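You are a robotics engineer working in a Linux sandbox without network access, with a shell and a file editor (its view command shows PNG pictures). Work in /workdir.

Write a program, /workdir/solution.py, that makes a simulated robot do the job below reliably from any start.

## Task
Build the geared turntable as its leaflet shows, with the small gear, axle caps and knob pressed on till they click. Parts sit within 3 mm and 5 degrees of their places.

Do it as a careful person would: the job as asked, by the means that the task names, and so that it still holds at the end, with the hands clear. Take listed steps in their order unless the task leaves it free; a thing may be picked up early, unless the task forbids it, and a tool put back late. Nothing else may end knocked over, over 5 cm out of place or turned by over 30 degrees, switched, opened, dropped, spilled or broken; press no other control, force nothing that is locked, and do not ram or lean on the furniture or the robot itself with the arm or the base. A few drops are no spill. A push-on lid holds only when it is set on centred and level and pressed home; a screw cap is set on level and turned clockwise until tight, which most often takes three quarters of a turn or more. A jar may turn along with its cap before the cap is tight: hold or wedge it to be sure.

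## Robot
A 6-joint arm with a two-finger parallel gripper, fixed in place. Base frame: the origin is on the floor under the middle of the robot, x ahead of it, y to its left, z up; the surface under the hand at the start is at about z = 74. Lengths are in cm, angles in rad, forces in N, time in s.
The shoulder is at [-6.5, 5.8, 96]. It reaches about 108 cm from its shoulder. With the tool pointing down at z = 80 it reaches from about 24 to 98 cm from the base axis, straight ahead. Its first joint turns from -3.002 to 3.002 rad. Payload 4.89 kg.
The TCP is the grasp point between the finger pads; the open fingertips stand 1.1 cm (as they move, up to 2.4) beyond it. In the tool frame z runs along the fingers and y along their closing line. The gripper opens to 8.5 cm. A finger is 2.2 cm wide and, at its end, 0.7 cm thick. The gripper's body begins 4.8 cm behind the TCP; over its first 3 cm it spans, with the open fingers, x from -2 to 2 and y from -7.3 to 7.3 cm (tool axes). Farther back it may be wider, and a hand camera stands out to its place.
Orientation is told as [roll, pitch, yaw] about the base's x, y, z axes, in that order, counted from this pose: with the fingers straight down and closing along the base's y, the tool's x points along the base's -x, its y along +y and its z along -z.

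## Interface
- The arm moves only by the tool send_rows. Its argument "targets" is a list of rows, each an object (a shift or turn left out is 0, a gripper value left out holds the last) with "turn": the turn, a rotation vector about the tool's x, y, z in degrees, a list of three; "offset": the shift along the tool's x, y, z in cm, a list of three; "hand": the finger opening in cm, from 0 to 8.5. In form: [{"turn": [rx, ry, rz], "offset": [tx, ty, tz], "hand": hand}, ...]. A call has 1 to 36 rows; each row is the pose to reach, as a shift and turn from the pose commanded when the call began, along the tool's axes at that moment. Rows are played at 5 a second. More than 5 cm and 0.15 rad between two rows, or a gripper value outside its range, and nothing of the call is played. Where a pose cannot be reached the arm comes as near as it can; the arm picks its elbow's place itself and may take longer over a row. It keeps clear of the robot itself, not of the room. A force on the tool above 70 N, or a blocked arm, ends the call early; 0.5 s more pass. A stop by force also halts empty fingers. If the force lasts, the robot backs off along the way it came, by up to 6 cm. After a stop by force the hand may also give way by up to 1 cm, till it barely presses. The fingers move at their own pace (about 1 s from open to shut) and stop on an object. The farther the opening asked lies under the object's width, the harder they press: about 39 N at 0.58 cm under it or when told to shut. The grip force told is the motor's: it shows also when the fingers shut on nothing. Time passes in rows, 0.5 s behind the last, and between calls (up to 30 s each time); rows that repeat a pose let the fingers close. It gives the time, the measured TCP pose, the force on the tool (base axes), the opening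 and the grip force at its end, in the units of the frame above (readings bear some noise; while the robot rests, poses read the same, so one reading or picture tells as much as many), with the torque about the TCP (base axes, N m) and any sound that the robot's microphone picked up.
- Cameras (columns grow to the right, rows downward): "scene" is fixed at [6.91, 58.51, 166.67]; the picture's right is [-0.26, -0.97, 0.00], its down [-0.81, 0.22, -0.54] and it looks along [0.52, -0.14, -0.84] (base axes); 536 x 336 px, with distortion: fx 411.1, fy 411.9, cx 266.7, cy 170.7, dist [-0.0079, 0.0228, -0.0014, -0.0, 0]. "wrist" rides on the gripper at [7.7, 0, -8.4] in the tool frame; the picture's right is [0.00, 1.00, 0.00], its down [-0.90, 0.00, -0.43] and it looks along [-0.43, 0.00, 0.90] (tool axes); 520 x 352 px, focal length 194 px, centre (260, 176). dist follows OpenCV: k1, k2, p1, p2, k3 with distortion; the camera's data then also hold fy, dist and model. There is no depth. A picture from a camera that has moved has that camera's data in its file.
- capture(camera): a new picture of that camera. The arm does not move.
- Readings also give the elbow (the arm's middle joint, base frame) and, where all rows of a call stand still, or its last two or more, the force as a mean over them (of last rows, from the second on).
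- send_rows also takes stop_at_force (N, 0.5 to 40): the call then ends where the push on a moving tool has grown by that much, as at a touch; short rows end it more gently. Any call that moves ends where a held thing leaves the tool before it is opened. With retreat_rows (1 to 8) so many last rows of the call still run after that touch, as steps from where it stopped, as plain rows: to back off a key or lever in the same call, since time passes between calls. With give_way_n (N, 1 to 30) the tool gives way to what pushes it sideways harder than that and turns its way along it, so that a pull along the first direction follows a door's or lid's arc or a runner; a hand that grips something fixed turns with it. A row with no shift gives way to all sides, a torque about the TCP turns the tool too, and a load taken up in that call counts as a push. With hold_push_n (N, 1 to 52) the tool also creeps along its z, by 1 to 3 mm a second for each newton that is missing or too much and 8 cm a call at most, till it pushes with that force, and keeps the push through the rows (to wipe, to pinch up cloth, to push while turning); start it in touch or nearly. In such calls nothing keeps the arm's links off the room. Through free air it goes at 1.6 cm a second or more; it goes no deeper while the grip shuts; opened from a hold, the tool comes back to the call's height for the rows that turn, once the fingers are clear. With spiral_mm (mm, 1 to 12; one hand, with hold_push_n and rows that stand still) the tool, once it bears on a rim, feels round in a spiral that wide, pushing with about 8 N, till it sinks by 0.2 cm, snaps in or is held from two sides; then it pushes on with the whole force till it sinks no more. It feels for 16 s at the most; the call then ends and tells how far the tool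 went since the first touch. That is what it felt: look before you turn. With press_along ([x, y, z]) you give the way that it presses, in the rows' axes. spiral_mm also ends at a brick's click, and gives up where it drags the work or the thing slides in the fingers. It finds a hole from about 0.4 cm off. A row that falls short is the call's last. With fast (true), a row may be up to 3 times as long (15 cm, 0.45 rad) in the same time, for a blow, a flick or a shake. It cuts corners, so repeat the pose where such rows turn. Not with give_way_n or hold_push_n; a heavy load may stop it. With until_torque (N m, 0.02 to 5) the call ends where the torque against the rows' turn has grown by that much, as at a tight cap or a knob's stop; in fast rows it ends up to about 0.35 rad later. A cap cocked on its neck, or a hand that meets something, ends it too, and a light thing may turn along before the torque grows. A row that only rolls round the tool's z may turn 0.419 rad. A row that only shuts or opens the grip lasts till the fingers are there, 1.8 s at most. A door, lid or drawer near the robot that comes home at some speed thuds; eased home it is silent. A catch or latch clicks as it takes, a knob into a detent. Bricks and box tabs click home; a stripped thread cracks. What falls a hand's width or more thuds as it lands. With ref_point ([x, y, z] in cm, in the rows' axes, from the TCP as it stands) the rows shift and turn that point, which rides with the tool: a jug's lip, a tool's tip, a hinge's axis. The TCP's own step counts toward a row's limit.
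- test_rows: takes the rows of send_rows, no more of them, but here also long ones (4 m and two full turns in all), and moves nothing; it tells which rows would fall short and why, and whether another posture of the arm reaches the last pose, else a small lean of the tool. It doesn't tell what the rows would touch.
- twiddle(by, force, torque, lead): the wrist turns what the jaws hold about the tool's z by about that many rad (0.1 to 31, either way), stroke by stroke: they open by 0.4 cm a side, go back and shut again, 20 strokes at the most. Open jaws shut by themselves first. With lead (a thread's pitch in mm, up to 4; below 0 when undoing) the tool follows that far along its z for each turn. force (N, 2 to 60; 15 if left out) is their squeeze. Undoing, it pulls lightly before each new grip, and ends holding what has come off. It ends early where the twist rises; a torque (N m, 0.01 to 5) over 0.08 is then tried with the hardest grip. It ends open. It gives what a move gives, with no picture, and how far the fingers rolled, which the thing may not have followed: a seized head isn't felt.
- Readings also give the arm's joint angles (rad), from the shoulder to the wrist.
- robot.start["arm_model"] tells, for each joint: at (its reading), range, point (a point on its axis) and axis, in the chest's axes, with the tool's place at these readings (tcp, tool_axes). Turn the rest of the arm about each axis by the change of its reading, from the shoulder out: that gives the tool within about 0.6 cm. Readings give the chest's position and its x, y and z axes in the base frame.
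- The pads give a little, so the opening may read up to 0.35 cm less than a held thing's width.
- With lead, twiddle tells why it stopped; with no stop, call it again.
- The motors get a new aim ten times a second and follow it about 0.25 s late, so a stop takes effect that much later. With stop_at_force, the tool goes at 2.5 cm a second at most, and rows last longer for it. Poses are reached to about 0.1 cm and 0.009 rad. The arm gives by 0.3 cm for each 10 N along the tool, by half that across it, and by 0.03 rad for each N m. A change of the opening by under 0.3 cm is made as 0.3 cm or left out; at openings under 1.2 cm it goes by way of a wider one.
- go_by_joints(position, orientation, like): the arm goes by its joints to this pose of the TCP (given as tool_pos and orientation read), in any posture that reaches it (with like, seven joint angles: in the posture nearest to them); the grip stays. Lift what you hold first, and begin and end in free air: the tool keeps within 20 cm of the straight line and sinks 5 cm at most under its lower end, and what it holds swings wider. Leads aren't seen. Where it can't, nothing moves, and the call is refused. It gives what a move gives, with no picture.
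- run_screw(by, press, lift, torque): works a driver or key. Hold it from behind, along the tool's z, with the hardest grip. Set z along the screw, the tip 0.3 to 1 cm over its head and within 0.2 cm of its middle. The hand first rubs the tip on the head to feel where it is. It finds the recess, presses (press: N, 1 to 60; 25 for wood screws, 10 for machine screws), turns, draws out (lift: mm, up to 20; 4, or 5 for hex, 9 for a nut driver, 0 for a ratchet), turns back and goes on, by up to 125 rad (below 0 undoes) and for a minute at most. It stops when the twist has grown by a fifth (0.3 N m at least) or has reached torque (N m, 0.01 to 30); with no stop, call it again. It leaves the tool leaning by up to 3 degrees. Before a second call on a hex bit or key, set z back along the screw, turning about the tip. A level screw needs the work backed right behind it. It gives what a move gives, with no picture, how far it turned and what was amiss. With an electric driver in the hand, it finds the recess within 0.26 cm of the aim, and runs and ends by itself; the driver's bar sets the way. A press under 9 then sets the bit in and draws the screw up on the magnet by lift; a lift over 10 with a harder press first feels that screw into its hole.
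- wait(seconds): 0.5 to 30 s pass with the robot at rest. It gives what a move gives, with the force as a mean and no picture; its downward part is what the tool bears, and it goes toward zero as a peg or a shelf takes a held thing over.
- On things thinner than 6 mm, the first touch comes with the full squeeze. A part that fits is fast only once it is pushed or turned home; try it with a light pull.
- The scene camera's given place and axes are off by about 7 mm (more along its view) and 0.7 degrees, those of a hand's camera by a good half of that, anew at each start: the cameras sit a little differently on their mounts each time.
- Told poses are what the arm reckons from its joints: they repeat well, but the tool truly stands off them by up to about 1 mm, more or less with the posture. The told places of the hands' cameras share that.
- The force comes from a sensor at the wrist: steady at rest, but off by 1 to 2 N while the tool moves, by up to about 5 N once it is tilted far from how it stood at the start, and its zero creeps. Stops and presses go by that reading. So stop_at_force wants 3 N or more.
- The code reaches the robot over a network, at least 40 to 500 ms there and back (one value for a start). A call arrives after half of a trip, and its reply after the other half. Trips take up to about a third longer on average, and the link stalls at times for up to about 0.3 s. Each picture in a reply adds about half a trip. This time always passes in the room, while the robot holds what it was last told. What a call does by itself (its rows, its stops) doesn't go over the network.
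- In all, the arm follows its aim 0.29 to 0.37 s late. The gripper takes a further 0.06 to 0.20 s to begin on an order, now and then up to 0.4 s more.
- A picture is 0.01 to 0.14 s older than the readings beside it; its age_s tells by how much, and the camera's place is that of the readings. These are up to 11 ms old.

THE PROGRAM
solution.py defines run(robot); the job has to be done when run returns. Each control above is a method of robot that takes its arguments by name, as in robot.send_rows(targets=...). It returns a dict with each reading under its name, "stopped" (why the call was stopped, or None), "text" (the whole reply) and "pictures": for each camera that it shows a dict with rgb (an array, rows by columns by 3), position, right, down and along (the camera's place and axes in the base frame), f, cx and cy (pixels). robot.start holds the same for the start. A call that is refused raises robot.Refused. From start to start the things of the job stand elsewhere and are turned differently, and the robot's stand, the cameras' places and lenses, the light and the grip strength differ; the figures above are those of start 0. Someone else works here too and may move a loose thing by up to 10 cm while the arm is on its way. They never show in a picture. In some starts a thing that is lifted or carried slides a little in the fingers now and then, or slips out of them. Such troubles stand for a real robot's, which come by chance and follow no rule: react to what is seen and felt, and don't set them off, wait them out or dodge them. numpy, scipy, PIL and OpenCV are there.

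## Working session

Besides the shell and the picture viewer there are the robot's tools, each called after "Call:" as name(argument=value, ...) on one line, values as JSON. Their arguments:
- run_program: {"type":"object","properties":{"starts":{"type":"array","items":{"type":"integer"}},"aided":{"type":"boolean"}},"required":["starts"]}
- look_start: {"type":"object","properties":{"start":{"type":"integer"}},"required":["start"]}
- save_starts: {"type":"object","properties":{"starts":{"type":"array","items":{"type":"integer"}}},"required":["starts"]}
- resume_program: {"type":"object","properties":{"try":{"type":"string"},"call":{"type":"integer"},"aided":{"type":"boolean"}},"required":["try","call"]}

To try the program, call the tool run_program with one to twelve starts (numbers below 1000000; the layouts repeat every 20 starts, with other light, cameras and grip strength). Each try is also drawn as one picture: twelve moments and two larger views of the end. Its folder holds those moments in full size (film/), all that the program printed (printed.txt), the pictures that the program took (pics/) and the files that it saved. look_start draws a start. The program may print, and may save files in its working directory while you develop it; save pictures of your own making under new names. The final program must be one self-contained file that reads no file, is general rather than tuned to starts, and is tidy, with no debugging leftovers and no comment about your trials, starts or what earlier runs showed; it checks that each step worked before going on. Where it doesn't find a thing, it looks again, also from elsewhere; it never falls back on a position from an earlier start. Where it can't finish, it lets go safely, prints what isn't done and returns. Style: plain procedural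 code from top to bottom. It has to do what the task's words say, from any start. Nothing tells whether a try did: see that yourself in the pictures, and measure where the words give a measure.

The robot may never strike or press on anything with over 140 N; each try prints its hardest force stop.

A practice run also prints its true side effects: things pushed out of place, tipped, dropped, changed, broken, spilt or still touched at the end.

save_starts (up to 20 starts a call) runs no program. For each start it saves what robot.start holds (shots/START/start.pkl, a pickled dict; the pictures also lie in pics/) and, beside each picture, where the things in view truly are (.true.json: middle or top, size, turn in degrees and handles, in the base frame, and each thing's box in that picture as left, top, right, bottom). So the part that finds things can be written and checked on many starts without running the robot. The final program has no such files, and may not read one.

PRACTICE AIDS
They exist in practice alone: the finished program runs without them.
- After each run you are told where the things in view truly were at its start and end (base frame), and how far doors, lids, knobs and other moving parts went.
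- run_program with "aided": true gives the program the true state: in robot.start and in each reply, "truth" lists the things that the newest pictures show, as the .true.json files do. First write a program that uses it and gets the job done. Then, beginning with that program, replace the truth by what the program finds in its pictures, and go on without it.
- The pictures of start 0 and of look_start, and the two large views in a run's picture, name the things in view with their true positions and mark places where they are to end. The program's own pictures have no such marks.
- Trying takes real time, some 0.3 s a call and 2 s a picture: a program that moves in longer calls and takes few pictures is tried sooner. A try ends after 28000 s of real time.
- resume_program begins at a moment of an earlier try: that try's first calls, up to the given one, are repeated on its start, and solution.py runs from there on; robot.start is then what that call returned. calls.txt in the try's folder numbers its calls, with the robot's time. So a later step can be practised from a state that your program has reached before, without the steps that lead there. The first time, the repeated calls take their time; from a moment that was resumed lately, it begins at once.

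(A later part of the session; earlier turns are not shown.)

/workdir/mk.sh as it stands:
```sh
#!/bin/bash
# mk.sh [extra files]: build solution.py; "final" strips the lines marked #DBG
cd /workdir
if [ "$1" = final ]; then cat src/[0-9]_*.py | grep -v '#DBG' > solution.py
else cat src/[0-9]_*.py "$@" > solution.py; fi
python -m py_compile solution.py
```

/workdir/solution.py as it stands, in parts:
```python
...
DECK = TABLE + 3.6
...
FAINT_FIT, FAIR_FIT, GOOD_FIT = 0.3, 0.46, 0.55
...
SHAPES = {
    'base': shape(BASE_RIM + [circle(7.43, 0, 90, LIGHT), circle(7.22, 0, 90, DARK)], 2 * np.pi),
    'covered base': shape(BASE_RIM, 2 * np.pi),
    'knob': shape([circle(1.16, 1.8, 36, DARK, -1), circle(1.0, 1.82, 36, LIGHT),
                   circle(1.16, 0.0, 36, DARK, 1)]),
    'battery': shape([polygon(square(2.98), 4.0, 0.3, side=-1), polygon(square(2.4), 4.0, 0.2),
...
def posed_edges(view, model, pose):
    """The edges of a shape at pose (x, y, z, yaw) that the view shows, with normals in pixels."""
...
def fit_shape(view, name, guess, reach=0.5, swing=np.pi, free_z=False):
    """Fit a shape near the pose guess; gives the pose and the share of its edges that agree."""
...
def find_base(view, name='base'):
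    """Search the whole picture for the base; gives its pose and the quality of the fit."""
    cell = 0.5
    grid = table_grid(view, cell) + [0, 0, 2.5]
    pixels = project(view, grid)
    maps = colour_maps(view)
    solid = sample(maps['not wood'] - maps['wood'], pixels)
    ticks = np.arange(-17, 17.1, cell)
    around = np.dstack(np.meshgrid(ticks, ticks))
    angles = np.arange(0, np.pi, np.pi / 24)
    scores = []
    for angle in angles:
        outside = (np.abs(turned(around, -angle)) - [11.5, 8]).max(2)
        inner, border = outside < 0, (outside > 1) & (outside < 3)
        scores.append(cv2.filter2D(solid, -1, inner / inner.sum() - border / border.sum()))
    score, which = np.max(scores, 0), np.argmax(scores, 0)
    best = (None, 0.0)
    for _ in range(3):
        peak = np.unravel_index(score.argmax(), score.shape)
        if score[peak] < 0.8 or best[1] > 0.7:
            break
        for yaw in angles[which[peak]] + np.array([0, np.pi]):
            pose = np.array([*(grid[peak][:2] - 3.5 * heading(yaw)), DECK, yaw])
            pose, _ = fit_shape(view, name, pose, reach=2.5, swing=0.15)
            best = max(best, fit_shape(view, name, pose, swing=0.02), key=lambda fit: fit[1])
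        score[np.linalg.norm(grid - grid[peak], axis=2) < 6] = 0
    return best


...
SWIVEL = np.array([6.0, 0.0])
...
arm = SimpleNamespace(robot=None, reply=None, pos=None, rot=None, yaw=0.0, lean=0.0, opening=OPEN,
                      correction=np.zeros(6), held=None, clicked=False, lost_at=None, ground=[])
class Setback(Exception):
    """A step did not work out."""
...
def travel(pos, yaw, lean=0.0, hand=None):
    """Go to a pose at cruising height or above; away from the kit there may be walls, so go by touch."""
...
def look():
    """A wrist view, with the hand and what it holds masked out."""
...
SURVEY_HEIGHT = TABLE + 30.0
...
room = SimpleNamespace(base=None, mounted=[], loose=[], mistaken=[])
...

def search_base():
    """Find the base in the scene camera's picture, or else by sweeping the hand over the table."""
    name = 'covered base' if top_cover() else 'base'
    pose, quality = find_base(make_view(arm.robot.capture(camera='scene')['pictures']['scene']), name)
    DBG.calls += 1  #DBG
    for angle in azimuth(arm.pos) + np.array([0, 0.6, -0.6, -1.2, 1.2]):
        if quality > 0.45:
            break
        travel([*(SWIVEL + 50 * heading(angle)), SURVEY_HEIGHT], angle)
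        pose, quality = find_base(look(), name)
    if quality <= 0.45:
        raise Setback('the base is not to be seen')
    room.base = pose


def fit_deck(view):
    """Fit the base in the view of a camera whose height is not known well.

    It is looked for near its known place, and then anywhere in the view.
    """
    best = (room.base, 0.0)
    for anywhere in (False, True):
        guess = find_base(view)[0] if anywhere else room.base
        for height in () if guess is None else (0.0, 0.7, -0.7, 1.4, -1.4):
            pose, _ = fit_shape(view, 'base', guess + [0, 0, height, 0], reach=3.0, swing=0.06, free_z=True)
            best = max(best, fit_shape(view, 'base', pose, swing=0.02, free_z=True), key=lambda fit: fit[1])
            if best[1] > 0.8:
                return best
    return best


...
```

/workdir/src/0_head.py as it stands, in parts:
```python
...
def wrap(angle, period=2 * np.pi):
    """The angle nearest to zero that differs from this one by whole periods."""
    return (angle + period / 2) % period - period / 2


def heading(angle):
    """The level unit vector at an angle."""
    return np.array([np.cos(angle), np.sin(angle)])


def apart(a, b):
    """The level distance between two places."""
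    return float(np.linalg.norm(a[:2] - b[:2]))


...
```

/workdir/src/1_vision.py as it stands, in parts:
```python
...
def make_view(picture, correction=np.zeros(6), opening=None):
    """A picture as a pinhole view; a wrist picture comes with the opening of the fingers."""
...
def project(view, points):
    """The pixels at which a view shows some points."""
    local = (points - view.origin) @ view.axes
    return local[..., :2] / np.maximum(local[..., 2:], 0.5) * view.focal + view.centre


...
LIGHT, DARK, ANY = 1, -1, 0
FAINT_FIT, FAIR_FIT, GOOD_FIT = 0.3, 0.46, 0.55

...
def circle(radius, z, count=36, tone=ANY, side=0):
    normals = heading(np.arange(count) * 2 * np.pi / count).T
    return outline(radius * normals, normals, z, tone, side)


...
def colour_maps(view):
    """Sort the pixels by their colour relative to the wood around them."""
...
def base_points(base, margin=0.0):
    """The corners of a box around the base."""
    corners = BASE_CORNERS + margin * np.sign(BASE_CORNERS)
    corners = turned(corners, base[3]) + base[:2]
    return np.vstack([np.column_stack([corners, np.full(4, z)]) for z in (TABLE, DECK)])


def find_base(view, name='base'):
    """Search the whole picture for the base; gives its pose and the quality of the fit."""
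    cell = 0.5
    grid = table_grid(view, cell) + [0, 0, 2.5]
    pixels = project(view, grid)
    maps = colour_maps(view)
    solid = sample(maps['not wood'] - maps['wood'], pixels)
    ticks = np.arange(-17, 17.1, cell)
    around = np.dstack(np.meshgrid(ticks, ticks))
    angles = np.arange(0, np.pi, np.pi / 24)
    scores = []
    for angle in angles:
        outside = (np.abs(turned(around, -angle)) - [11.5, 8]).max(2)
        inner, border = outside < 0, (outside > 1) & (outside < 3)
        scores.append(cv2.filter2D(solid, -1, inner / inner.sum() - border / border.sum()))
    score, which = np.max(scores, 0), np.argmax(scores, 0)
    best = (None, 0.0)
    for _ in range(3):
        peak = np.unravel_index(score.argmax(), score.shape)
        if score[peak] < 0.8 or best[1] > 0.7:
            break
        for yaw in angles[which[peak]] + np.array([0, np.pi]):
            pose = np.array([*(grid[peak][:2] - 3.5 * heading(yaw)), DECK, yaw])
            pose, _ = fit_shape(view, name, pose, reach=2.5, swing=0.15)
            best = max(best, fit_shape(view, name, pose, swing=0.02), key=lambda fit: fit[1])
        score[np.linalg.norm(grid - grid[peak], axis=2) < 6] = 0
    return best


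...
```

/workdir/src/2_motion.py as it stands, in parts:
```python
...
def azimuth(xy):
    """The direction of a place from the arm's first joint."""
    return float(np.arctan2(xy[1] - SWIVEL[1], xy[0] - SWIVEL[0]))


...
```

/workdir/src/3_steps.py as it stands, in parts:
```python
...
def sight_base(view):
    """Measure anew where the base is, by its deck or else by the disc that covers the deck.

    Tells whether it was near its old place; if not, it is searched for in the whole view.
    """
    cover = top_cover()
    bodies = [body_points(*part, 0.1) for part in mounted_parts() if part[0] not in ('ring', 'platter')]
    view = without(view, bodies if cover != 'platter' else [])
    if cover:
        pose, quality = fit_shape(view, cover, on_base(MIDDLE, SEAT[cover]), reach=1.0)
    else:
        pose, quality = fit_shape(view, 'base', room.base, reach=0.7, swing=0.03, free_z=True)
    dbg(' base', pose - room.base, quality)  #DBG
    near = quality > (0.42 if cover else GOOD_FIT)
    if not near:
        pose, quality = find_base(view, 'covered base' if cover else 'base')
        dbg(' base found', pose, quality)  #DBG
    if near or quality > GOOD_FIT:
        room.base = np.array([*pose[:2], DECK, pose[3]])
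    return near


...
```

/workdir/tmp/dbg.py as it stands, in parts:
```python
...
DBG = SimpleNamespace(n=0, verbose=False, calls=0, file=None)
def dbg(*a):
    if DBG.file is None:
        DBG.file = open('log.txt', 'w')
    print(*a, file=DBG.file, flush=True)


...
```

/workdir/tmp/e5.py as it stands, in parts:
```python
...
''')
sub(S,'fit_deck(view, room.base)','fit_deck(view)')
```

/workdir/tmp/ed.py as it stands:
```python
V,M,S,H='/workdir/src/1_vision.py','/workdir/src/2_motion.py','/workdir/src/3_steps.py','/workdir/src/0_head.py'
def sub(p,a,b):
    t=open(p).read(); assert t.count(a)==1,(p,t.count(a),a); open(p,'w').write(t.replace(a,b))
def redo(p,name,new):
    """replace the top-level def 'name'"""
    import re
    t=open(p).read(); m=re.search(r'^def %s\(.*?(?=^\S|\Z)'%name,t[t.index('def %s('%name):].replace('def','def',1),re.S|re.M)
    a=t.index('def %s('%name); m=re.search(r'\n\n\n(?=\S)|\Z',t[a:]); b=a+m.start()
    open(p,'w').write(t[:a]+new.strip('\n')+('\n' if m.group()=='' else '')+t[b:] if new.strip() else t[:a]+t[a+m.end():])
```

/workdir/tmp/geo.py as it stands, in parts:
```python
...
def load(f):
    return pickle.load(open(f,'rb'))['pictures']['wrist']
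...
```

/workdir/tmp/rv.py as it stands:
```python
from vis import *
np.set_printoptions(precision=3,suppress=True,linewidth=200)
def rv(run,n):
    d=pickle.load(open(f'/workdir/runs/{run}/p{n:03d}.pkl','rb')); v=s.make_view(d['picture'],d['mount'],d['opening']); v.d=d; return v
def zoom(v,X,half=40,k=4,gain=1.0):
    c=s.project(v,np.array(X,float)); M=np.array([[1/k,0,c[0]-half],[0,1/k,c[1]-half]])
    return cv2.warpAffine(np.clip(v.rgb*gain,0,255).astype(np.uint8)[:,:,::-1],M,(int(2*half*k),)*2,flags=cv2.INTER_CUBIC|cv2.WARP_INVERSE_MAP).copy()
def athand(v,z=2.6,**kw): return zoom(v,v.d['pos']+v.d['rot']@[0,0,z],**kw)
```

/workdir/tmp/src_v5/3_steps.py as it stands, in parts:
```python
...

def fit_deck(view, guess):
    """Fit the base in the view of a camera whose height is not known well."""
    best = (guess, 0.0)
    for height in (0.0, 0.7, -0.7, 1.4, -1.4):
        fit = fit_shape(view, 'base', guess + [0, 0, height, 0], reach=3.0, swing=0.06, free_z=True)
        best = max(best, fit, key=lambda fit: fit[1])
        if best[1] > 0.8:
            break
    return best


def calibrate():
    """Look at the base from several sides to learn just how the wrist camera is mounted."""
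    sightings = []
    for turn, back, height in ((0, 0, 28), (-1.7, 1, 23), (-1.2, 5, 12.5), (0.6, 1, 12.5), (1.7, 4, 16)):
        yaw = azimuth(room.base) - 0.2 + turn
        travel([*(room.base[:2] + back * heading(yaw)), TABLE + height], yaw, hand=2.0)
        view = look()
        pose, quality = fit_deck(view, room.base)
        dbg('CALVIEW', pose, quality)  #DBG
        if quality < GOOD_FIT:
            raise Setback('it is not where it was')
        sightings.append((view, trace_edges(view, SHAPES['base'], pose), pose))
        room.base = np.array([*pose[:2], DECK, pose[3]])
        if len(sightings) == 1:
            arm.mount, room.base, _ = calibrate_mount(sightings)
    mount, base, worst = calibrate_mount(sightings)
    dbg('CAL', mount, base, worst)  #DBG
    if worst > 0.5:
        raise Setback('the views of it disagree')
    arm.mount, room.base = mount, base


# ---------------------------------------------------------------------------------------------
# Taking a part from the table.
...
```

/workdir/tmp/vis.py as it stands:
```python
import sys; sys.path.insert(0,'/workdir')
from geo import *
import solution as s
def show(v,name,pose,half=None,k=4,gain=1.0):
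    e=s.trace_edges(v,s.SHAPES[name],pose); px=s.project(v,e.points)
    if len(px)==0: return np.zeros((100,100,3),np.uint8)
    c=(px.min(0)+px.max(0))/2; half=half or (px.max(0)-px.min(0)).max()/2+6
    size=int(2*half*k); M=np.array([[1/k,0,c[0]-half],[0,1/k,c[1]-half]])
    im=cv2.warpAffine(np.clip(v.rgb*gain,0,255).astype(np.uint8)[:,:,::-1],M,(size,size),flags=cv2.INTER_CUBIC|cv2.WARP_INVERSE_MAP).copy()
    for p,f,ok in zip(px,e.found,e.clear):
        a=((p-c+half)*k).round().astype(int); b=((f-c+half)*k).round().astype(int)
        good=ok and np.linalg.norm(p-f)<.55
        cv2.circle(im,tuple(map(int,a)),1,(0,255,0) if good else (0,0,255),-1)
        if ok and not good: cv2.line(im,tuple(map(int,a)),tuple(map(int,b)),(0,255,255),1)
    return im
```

Call:
save_starts(starts=[1000,1001,1002,1003,1004,1005,1006,1007,1008,1009,1010,1011,1012,1013,1014,1015,1016,1017,1018,1019])

```text
shots/1000: start.pkl, pics/000_scene.true.json, pics/000_wrist.true.json
shots/1001: start.pkl, pics/000_scene.true.json, pics/000_wrist.true.json
shots/1002: start.pkl, pics/000_scene.true.json, pics/000_wrist.true.json
shots/1003: start.pkl, pics/000_scene.true.json, pics/000_wrist.true.json
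shots/1004: start.pkl, pics/000_scene.true.json, pics/000_wrist.true.json
shots/1005: start.pkl, pics/000_scene.true.json, pics/000_wrist.true.json
shots/1006: start.pkl, pics/000_scene.true.json, pics/000_wrist.true.json
shots/1007: start.pkl, pics/000_scene.true.json, pics/000_wrist.true.json
shots/1008: start.pkl, pics/000_scene.true.json, pics/000_wrist.true.json
shots/1009: start.pkl, pics/000_scene.true.json, pics/000_wrist.true.json
shots/1010: start.pkl, pics/000_scene.true.json, pics/000_wrist.true.json
shots/1011: start.pkl, pics/000_scene.true.json, pics/000_wrist.true.json
shots/1012: start.pkl, pics/000_scene.true.json, pics/000_wrist.true.json
shots/1013: start.pkl, pics/000_scene.true.json, pics/000_wrist.true.json
shots/1014: start.pkl, pics/000_scene.true.json, pics/000_wrist.true.json
shots/1015: start.pkl, pics/000_scene.true.json, pics/000_wrist.true.json
shots/1016: start.pkl, pics/000_scene.true.json, pics/000_wrist.true.json
shots/1017: start.pkl, pics/000_scene.true.json, pics/000_wrist.true.json
shots/1018: start.pkl, pics/000_scene.true.json, pics/000_wrist.true.json
shots/1019: start.pkl, pics/000_scene.true.json, pics/000_wrist.true.json
```

Call:
save_starts(starts=[1020,1021,1022,1023,1024,1025,1026,1027,1028,1029,1030,1031,1032,1033,1034,1035,1036,1037,1038,1039])

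```text
shots/1020: start.pkl, pics/000_scene.true.json, pics/000_wrist.true.json
shots/1021: start.pkl, pics/000_scene.true.json, pics/000_wrist.true.json
shots/1022: start.pkl, pics/000_scene.true.json, pics/000_wrist.true.json
shots/1023: start.pkl, pics/000_scene.true.json, pics/000_wrist.true.json
shots/1024: start.pkl, pics/000_scene.true.json, pics/000_wrist.true.json
shots/1025: start.pkl, pics/000_scene.true.json, pics/000_wrist.true.json
shots/1026: start.pkl, pics/000_scene.true.json, pics/000_wrist.true.json
shots/1027: start.pkl, pics/000_scene.true.json, pics/000_wrist.true.json
shots/1028: start.pkl, pics/000_scene.true.json, pics/000_wrist.true.json
shots/1029: start.pkl, pics/000_scene.true.json, pics/000_wrist.true.json
shots/1030: start.pkl, pics/000_scene.true.json, pics/000_wrist.true.json
shots/1031: start.pkl, pics/000_scene.true.json, pics/000_wrist.true.json
shots/1032: start.pkl, pics/000_scene.true.json, pics/000_wrist.true.json
shots/1033: start.pkl, pics/000_scene.true.json, pics/000_wrist.true.json
shots/1034: start.pkl, pics/000_scene.true.json, pics/000_wrist.true.json
shots/1035: start.pkl, pics/000_scene.true.json, pics/000_wrist.true.json
shots/1036: start.pkl, pics/000_scene.true.json, pics/000_wrist.true.json
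shots/1037: start.pkl, pics/000_scene.true.json, pics/000_wrist.true.json
shots/1038: start.pkl, pics/000_scene.true.json, pics/000_wrist.true.json
shots/1039: start.pkl, pics/000_scene.true.json, pics/000_wrist.true.json
```

Call:
save_starts(starts=[1040,1041,1042,1043,1044,1045,1046,1047,1048,1049,1050,1051,1052,1053,1054,1055,1056,1057,1058,1059])

```text
shots/1040: start.pkl, pics/000_scene.true.json, pics/000_wrist.true.json
shots/1041: start.pkl, pics/000_scene.true.json, pics/000_wrist.true.json
shots/1042: start.pkl, pics/000_scene.true.json, pics/000_wrist.true.json
shots/1043: start.pkl, pics/000_scene.true.json, pics/000_wrist.true.json
shots/1044: start.pkl, pics/000_scene.true.json, pics/000_wrist.true.json
shots/1045: start.pkl, pics/000_scene.true.json, pics/000_wrist.true.json
shots/1046: start.pkl, pics/000_scene.true.json, pics/000_wrist.true.json
shots/1047: start.pkl, pics/000_scene.true.json, pics/000_wrist.true.json
shots/1048: start.pkl, pics/000_scene.true.json, pics/000_wrist.true.json
shots/1049: start.pkl, pics/000_scene.true.json, pics/000_wrist.true.json
shots/1050: start.pkl, pics/000_scene.true.json, pics/000_wrist.true.json
shots/1051: start.pkl, pics/000_scene.true.json, pics/000_wrist.true.json
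shots/1052: start.pkl, pics/000_scene.true.json, pics/000_wrist.true.json
shots/1053: start.pkl, pics/000_scene.true.json, pics/000_wrist.true.json
shots/1054: start.pkl, pics/000_scene.true.json, pics/000_wrist.true.json
shots/1055: start.pkl, pics/000_scene.true.json, pics/000_wrist.true.json
shots/1056: start.pkl, pics/000_scene.true.json, pics/000_wrist.true.json
shots/1057: start.pkl, pics/000_scene.true.json, pics/000_wrist.true.json
shots/1058: start.pkl, pics/000_scene.true.json, pics/000_wrist.true.json
shots/1059: start.pkl, pics/000_scene.true.json, pics/000_wrist.true.json
```

```bash
cd /workdir/tmp && head -c 700 ../shots/1000/pics/000_scene.true.json; cat > t_scene.py <<'E'
from rv import *
import json,glob,sys
from multiprocessing import Pool
def one(n):
    st=pickle.load(open(f'/workdir/shots/{n}/start.pkl','rb'))
    T=json.load(open(f'/workdir/shots/{n}/pics/000_scene.true.json')); T=T if isinstance(T,list) else T[[k for k in T if isinstance(T[k],list)][0]]
    b=[t for t in T if 'base' in t['name']]
    v=s.make_view(st['pictures']['scene']); p,q=s.find_base(v)
    w=st['pictures']['wrist']['rgb']
    info=f'mean {v.rgb.mean((0,1)).round()} wrist {w[:150].mean((0,1)).round()}'
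    if not b or p is None: return 99,f'{n} NONE {q} {bool(b)} '+info
    b=b[0]; yaw=np.radians(b['yaw']); c=np.array(b['centre'][:2])-3.5*s.heading(yaw)
    e=np.linalg.norm(p[:2]-c)
    return e+10*(q<.55),f'{n} err {e:.1f} yaw {s.wrap(p[3]-yaw):.2f} q {q:.2f} '+info
N=sorted(int(d.split('/')[-1]) for d in glob.glob('/workdir/shots/*'))
with Pool(2) as p: R=p.map(one,N)
R.sort(reverse=True)
print(len(R)); print('\n'.join(r[1] for r in R[:22]))
E
OMP_NUM_THREADS=1 python t_scene.py
```

```text
{"time_s": 0.0, "things": [{"name": "turntable base", "centre": [62.7, 40.0, 76.8], "size": [23.0, 16.0, 5.6], "yaw": -42.0, "tilt": 0, "foot_top_z": [74.0, 79.6], "box": [195, 128, 272, 216]}, {"name": "battery", "centre": [50.8, 27.8, 76.0], "size": [3.0, 3.0, 4.0], "yaw": -162.0, "tilt": 0, "foot_top_z": [74.0, 78.0], "box": [293, 168, 310, 190]}, {"name": "axle bearing", "centre": [36.4, 58.2, 74.3], "size": [2.2, 2.2, 0.7], "yaw": -94.0, "tilt": 0, "foot_top_z": [74.0, 74.7], "box": [226, 291, 236, 302]}, {"name": "planet gear", "centre": [63.7, 69.5, 74.5], "size": [4.8, 4.9, 1.1], "yaw": -37.0, "tilt": 0, "foot_top_z": [74.0, 75.1], "box": [120, 219, 141, 240]}, {"name": "axle bearing80
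1052 err 33.2 yaw 1.37 q 0.43 mean [125. 120. 106.] wrist [137. 117.  85.]
1020 err 18.9 yaw -1.64 q 0.59 mean [143. 135. 117.] wrist [185. 175. 139.]
1043 err 6.0 yaw 1.53 q 0.38 mean [129. 127. 121.] wrist [116. 116. 106.]
1053 err 3.1 yaw -0.03 q 0.50 mean [132. 122. 109.] wrist [151. 138. 118.]
1017 err 3.1 yaw -0.00 q 0.54 mean [160. 146. 123.] wrist [157. 136. 110.]
5 err 2.0 yaw 0.01 q 0.52 mean [157. 146. 125.] wrist [144. 126. 105.]
1057 err 4.2 yaw -0.00 q 0.58 mean [164. 156. 137.] wrist [170. 161. 145.]
1006 err 3.0 yaw 0.01 q 0.66 mean [174. 161. 146.] wrist [186. 168. 130.]
1025 err 3.0 yaw 0.00 q 0.58 mean [131. 123. 106.] wrist [146. 138. 112.]
1002 err 2.9 yaw -0.01 q 0.57 mean [147. 133. 118.] wrist [138. 124. 103.]
1059 err 2.9 yaw -0.02 q 0.56 mean [148. 138. 127.] wrist [142. 131. 112.]
13 err 2.7 yaw -0.00 q 0.73 mean [150. 142. 125.] wrist [179. 164. 137.]
1035 err 2.6 yaw -0.02 q 0.61 mean [158. 139. 112.] wrist [169. 144. 113.]
2 err 2.4 yaw -0.02 q 0.56 mean [147. 135. 113.] wrist [178. 159. 129.]
1036 err 2.4 yaw 0.00 q 0.72 mean [150. 142. 122.] wrist [177. 166. 130.]
1024 err 2.1 yaw 0.03 q 0.73 mean [177. 162. 133.] wrist [173. 152. 114.]
1007 err 2.0 yaw 0.01 q 0.78 mean [142. 127. 103.] wrist [191. 163. 121.]
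1054 err 2.0 yaw 0.01 q 0.81 mean [145. 132. 114.] wrist [165. 151. 125.]
1040 err 2.0 yaw 0.01 q 0.67 mean [126. 112.  90.] wrist [151. 131.  98.]
1021 err 2.0 yaw 0.00 q 0.65 mean [138. 122. 103.] wrist [135. 123.  97.]
18 err 1.9 yaw -0.01 q 0.74 mean [137. 129. 113.] wrist [164. 151. 120.]
1048 err 1.9 yaw -0.00 q 0.84 mean [136. 136. 124.] wrist [146. 138. 117.]
```

```bash
cd /workdir/tmp && cat > t_sc2.py <<'E'
from rv import *
import sys
ims=[]
for n in (1052,1020,1043):
    st=pickle.load(open(f'/workdir/shots/{n}/start.pkl','rb'))
    v=s.make_view(st['pictures']['scene']); p,q=s.find_base(v)
    a=v.rgb.astype(np.uint8)[:,:,::-1].copy()
    for x in s.project(v,s.base_points(p)): cv2.circle(a,tuple(map(int,x)),2,(0,0,255),-1)
    m=s.colour_maps(v)
    ims.append(np.hstack([a,(np.dstack([m['wood']]*3)*255).astype(np.uint8)]))
cv2.imwrite('o.png',np.vstack(ims))
E
python t_sc2.py
```

```text
(no output)
```

View /workdir/tmp/o.png

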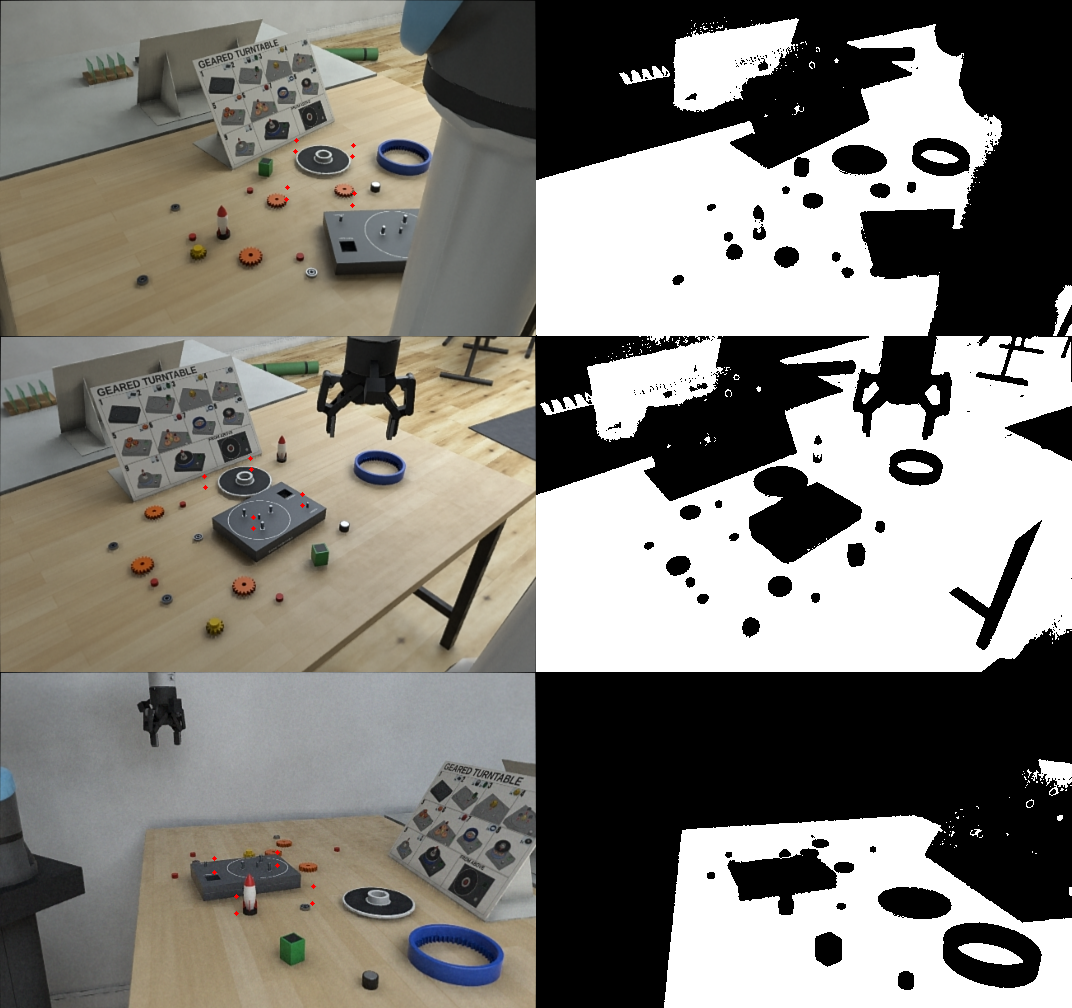

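```bash
cd /workdir/tmp && cat > t_sc3.py <<'E'
from rv import *
import json
for n in range(20):
    st=pickle.load(open(f'/workdir/shots/{n}/start.pkl','rb')); st2=pickle.load(open(f'/workdir/shots/{n+1000}/start.pkl','rb'))
    T={}
    for k in (n,n+1000,n+1020,n+1040):
      for c in ('scene','wrist'):
        for t in json.load(open(f'/workdir/shots/{k}/pics/000_{c}.true.json'))['things']: T[(t['name'],tuple(t['centre']))]=t
    T=list(T.values())
    b=[t for t in T if 'base' in t['name']]
    az=[s.azimuth(t['centre']) for t in T if t['name'] in s.NAMES]
    other={(t['name'],tuple(t['centre']),tuple(t['size']),round(s.apart(np.array(t['centre']),s.SWIVEL))) for t in T if t['name'] not in s.NAMES and 'base' not in t['name']}
    print(n,len(b),'base az %.2f r %.0f'%(s.azimuth(b[0]['centre']),s.apart(np.array(b[0]['centre']),s.SWIVEL)),'start az %.2f %.2f r %.0f'%(s.azimuth(st['tool_pos']),s.azimuth(st2['tool_pos']),s.apart(np.array(st['tool_pos']),s.SWIVEL)),'kit %.2f..%.2f'%(min(az),max(az)),other)
E
python t_sc3.py | cut -c1-200
```

```text
0 2 base az 0.61 r 69 start az 1.44 0.73 r 45 kit 0.13..1.09 set()
1 1 base az 0.43 r 62 start az 0.95 1.01 r 53 kit 0.03..1.08 set()
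2 1 base az 0.02 r 62 start az 0.66 0.78 r 52 kit -0.45..0.53 set()
3 1 base az 0.75 r 53 start az 0.71 1.18 r 55 kit 0.15..1.25 set()
4 1 base az 0.47 r 60 start az 1.30 -0.07 r 47 kit -0.32..1.06 set()
5 1 base az 0.11 r 66 start az 0.98 -0.63 r 46 kit -0.47..0.68 set()
6 1 base az 0.29 r 59 start az 0.06 0.81 r 54 kit -0.07..1.14 set()
7 1 base az 0.85 r 62 start az 1.04 0.79 r 49 kit 0.34..1.47 set()
8 1 base az 0.40 r 64 start az 0.27 0.93 r 52 kit 0.08..1.18 set()
9 1 base az 0.51 r 62 start az 0.40 1.04 r 50 kit 0.18..1.19 set()
10 1 base az 0.50 r 63 start az 0.10 0.07 r 48 kit -0.01..1.32 set()
11 1 base az 0.38 r 61 start az 0.63 0.14 r 58 kit 0.09..1.19 set()
12 1 base az 0.25 r 55 start az 0.52 1.00 r 49 kit 0.09..1.06 set()
13 1 base az -0.14 r 54 start az -0.71 -0.28 r 44 kit -0.58..0.40 set()
14 1 base az 0.54 r 55 start az 0.58 1.02 r 51 kit 0.11..1.35 set()
15 1 base az 0.68 r 62 start az 1.48 1.28 r 48 kit 0.19..1.35 set()
16 1 base az 0.63 r 58 start az 0.45 1.24 r 54 kit 0.24..1.25 set()
17 1 base az -1.12 r 56 start az -0.57 -0.10 r 49 kit -1.47..-0.43 set()
18 1 base az 0.18 r 51 start az -0.14 -0.20 r 50 kit -0.03..1.15 set()
19 1 base az 0.44 r 56 start az 1.05 1.19 r 58 kit 0.30..1.19 set()
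```

```bash
cd /workdir/tmp && cat > e6.py <<'E'
from ed import *
redo(S,'fit_deck','''
def fit_deck(view, guess):
    """Fit the base in the view of a camera whose height is not known well."""
    best = (guess, 0.0)
    for height in (0.0, 0.7, -0.7, 1.4, -1.4):
        pose, _ = fit_shape(view, 'base', guess + [0, 0, height, 0], reach=3.0, swing=0.06, free_z=True)
        best = max(best, fit_shape(view, 'base', pose, swing=0.02, free_z=True), key=lambda fit: fit[1])
        if best[1] > 0.8:
            break
    return best


def search_base():
    """Find the base from above: first where the scene camera shows it, then all along the table."""
    here = azimuth(arm.pos)
    angles = list(here - np.copysign(0.6, here) * np.array([0, 1, 2, -1, 3]))
    hint, quality = find_base(make_view(arm.robot.capture(camera='scene')['pictures']['scene']))
    DBG.calls += 1  #DBG
    dbg('HINT', hint, quality)  #DBG
    for angle in [azimuth(hint)] * (quality > FAIR_FIT) + angles:
        try:
            travel([*(SWIVEL + 62 * heading(angle)), SURVEY_HEIGHT], angle, hand=0.0)
        except Setback:
            continue
        view = look()
        pose, quality = find_base(view)
        if quality:
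            pose, quality = fit_deck(view, pose)
        dbg('BASE SEARCH', angle, pose, quality)  #DBG
        if quality > 0.7:
            room.base = np.array([*pose[:2], DECK, pose[3]])
            return
    raise Setback('it is not to be seen')
''')
t=open(S).read(); a=t.index('def search_base():'); b=t.index('def fit_deck(')
open(S,'w').write(t[:a]+t[b:])
sub(S,'fit_deck(view)','fit_deck(view, room.base)')
sub(V,'''            best = max(best, fit_shape(view, name, pose, swing=0.02), key=lambda fit: fit[1])
''','''            best = max(best, fit_shape(view, name, pose, swing=0.02, free_z=True), key=lambda fit: fit[1])
''')
E
python e6.py && cd .. && ./mk.sh tmp/dbg.py && grep -c "def search_base" solution.py && cd tmp && OMP_NUM_THREADS=1 python t_scene.py | head -9 | cut -c1-40; cat > t_wb.py <<'E'
from rv import *
import json,glob,sys,time
from multiprocessing import Pool
def one(n):
    st=pickle.load(open(f'/workdir/shots/{n}/start.pkl','rb'))
    b=[t for k in (n%20,n%20+1000) for t in json.load(open(f'/workdir/shots/{k}/pics/000_scene.true.json'))['things'] if 'base' in t['name']][0]
    v=s.make_view(st['pictures']['wrist'],opening=8.5)
    yaw=np.radians(b['yaw']); c=np.array(b['centre'][:2])-3.5*s.heading(yaw)
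    vis=len(s.posed_edges(v,s.SHAPES['base'],np.array([*c,77.6,yaw])).points)/332
    t=time.time(); p,q0=s.find_base(v); q=0
    if q0: p,q=s.fit_deck(v,p)
    e=np.linalg.norm(p[:2]-c) if q0 else 99
    return vis,f'{n} vis {vis:.2f} d {s.apart(c,v.origin):.0f} q0 {q0:.2f} q {q:.2f} err {e:.1f} z {p[2] if q0 else 0:.1f} t {time.time()-t:.0f}',q>.7,e<3
N=sorted(int(d.split('/')[-1]) for d in glob.glob('/workdir/shots/*'))
with Pool(2) as p: R=p.map(one,N)
R.sort(reverse=True)
print('accepted right',sum(r[2] and r[3] for r in R),'accepted wrong',sum(r[2] and not r[3] for r in R))
print('\n'.join(r[1] for r in R if not(r[2] and r[3]) and (r[0]>.4 or r[2])))
print('max q of wrong',sorted([r[1].split(' q ')[1][:4] for r in R if not r[3]])[-5:])
E
OMP_NUM_THREADS=1 python t_wb.py
```

```text
1
80
1052 err 36.2 yaw 1.40 q 0.56 mean [125.
1043 err 3.6 yaw 1.53 q 0.41 mean [129. 
1057 err 3.0 yaw 0.00 q 0.74 mean [164. 
1040 err 2.3 yaw 0.01 q 0.83 mean [126. 
1017 err 2.1 yaw -0.00 q 0.85 mean [160.
1002 err 2.1 yaw -0.01 q 0.85 mean [147.
13 err 2.0 yaw 0.01 q 0.84 mean [150. 14
1031 err 1.9 yaw -0.00 q 0.91 mean [139.
accepted right 67 accepted wrong 0
1043 vis 0.79 d 48 q0 0.54 q 0.56 err 0.8 z 78.3 t 3
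1059 vis 0.55 d 46 q0 0.28 q 0.25 err 46.4 z 77.3 t 5
1025 vis 0.52 d 38 q0 0.71 q 0.70 err 32.7 z 75.3 t 3
1048 vis 0.45 d 48 q0 0.28 q 0.38 err 8.7 z 80.0 t 2
1039 vis 0.43 d 44 q0 0.40 q 0.40 err 6.3 z 79.2 t 3
max q of wrong ['0.40', '0.65', '0.67', '0.69', '0.70']
```

```bash
cd /workdir/tmp && cat > e7.py <<'E'
from ed import *
sub(V,"def find_base(view, name='base'):","def find_base(view, name='base', free_z=False):")
sub(V,"fit_shape(view, name, pose, swing=0.02, free_z=True)","fit_shape(view, name, pose, swing=0.02, free_z=free_z)")
sub(V,"best[1] > 0.7:","best[1] > CLOSE_FIT:")
sub(V,"FAINT_FIT, FAIR_FIT, GOOD_FIT = 0.3, 0.46, 0.55","FAINT_FIT, FAIR_FIT, GOOD_FIT, CLOSE_FIT = 0.3, 0.46, 0.55, 0.8")
sub(S,"        if best[1] > 0.8:","        if best[1] > CLOSE_FIT:")
sub(S,"""    hint, quality = find_base(make_view(arm.robot.capture(camera='scene')['pictures']['scene']))
""","""    scene = make_view(arm.robot.capture(camera='scene')['pictures']['scene'])
    hint, quality = find_base(scene, free_z=True)
""")
sub(S,"        pose, quality = find_base(view)\n","        pose, quality = find_base(view, free_z=True)\n")
sub(S,"        if quality > 0.7:\n            room.base","        if quality > CLOSE_FIT:\n            room.base")
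sub(S,"[azimuth(hint)] * (quality > FAIR_FIT) + angles:","([azimuth(hint)] if quality > FAIR_FIT else []) + angles:")
sub(S,"    near = quality > (0.42 if cover else GOOD_FIT)\n","    near = quality > 0.42 if cover else quality > GOOD_FIT and abs(pose[2] - DECK) < 1.0\n")
E
python e7.py && cd .. && ./mk.sh tmp/dbg.py && cd tmp && sed -i 's/s.find_base(v)/s.find_base(v,free_z=True)/; s/q>.7,/q>.8,/' t_wb.py t_scene.py && OMP_NUM_THREADS=1 python t_wb.py; grep -h "^ base \[" ../runs/02[0-3]_*/log.txt | tr -d '[]' | awk '$6>0.55 && $4<1.5 && $4>-1.5{print $4}' | sort -n | awk '{a[NR]=$1} END{print a[1],a[2],a[3],a[int(NR/2)],a[NR-20],a[NR-2],a[NR],NR}'
```

```text
accepted right 63 accepted wrong 0
1038 vis 0.86 d 41 q0 0.63 q 0.75 err 0.3 z 76.3 t 3
1055 vis 0.83 d 43 q0 0.75 q 0.76 err 0.7 z 77.4 t 4
1043 vis 0.79 d 48 q0 0.54 q 0.56 err 0.8 z 78.3 t 4
4 vis 0.70 d 51 q0 0.78 q 0.79 err 0.3 z 78.0 t 4
1059 vis 0.55 d 46 q0 0.28 q 0.25 err 46.4 z 77.3 t 5
1019 vis 0.52 d 47 q0 0.76 q 0.76 err 0.6 z 78.3 t 2
1025 vis 0.52 d 38 q0 0.71 q 0.70 err 32.7 z 75.3 t 3
1048 vis 0.45 d 48 q0 0.28 q 0.38 err 8.7 z 80.0 t 2
1039 vis 0.43 d 44 q0 0.40 q 0.40 err 6.3 z 79.2 t 3
max q of wrong ['0.40', '0.65', '0.67', '0.69', '0.70']
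-0.06 -0.055 -0.055 -0.005 0.04 0.076 0.118 819
```

```bash
cd /workdir/tmp && cat > t_light.py <<'E'
from rv import *
import json,glob
from multiprocessing import Pool
def one(n):
    st=pickle.load(open(f'/workdir/shots/{n}/start.pkl','rb'))
    v=s.make_view(st['pictures']['wrist'],opening=8.5)
    T=[t for t in json.load(open(f'/workdir/shots/{n}/pics/000_wrist.true.json'))['things']]
    logs=np.log(v.rgb.clip(0,255)+6); tone=np.dstack([logs[...,0]-logs[...,1],logs[...,1]-logs[...,2],logs[...,1]])
    m=s.colour_maps(v); w=m['wood']>0
    med=np.median(tone[w],0); g=v.rgb.mean(2); hp=g-cv2.GaussianBlur(g,(0,0),1.0)
    noise=1.48*np.median(np.abs(hp[w])); sat=(v.rgb[w].max(1)>250).mean()
    edge=np.percentile(np.abs(hp),99.5)/g[w].mean()
    return [n,*med,noise,sat,edge,w.mean()]
N=sorted(int(d.split('/')[-1]) for d in glob.glob('/workdir/shots/*'))
with Pool(2) as p: R=np.array(p.map(one,N))
for i,name in enumerate(['a','b','light','noise','sat','edge','wood share'],1):
    o=R[:,i].argsort(); print(name,'low',[(int(R[k,0]),round(float(R[k,i]),3)) for k in o[:3]],'med',np.median(R[:,i]).round(3),'high',[(int(R[k,0]),round(float(R[k,i]),3)) for k in o[-3:]])
E
OMP_NUM_THREADS=1 python t_light.py
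```

```text
a low [(12, 0.034), (1018, 0.037), (1043, 0.044)] med 0.105 high [(5, 0.164), (4, 0.169), (1056, 0.196)]
b low [(1033, 0.156), (1057, 0.164), (1059, 0.168)] med 0.227 high [(1052, 0.299), (1051, 0.316), (1046, 0.33)]
light low [(1000, 4.745), (1038, 4.796), (1031, 4.836)] med 5.081 high [(1044, 5.288), (1057, 5.288), (1010, 5.338)]
noise low [(1041, 0.687), (1043, 0.761), (1053, 0.768)] med 1.116 high [(1049, 2.044), (1051, 2.069), (18, 2.152)]
sat low [(5, 0.0), (7, 0.0), (4, 0.0)] med 0.0 high [(1058, 0.093), (13, 0.106), (1010, 0.18)]
edge low [(1045, 0.094), (1019, 0.107), (1009, 0.108)] med 0.22 high [(1014, 0.44), (1, 0.444), (1046, 0.482)]
wood share low [(4, 0.458), (1017, 0.466), (1043, 0.47)] med 0.641 high [(19, 0.686), (1001, 0.687), (1024, 0.689)]
```

```bash
cd /workdir && ./mk.sh tmp/dbg.py
```

```text
(no output)
```

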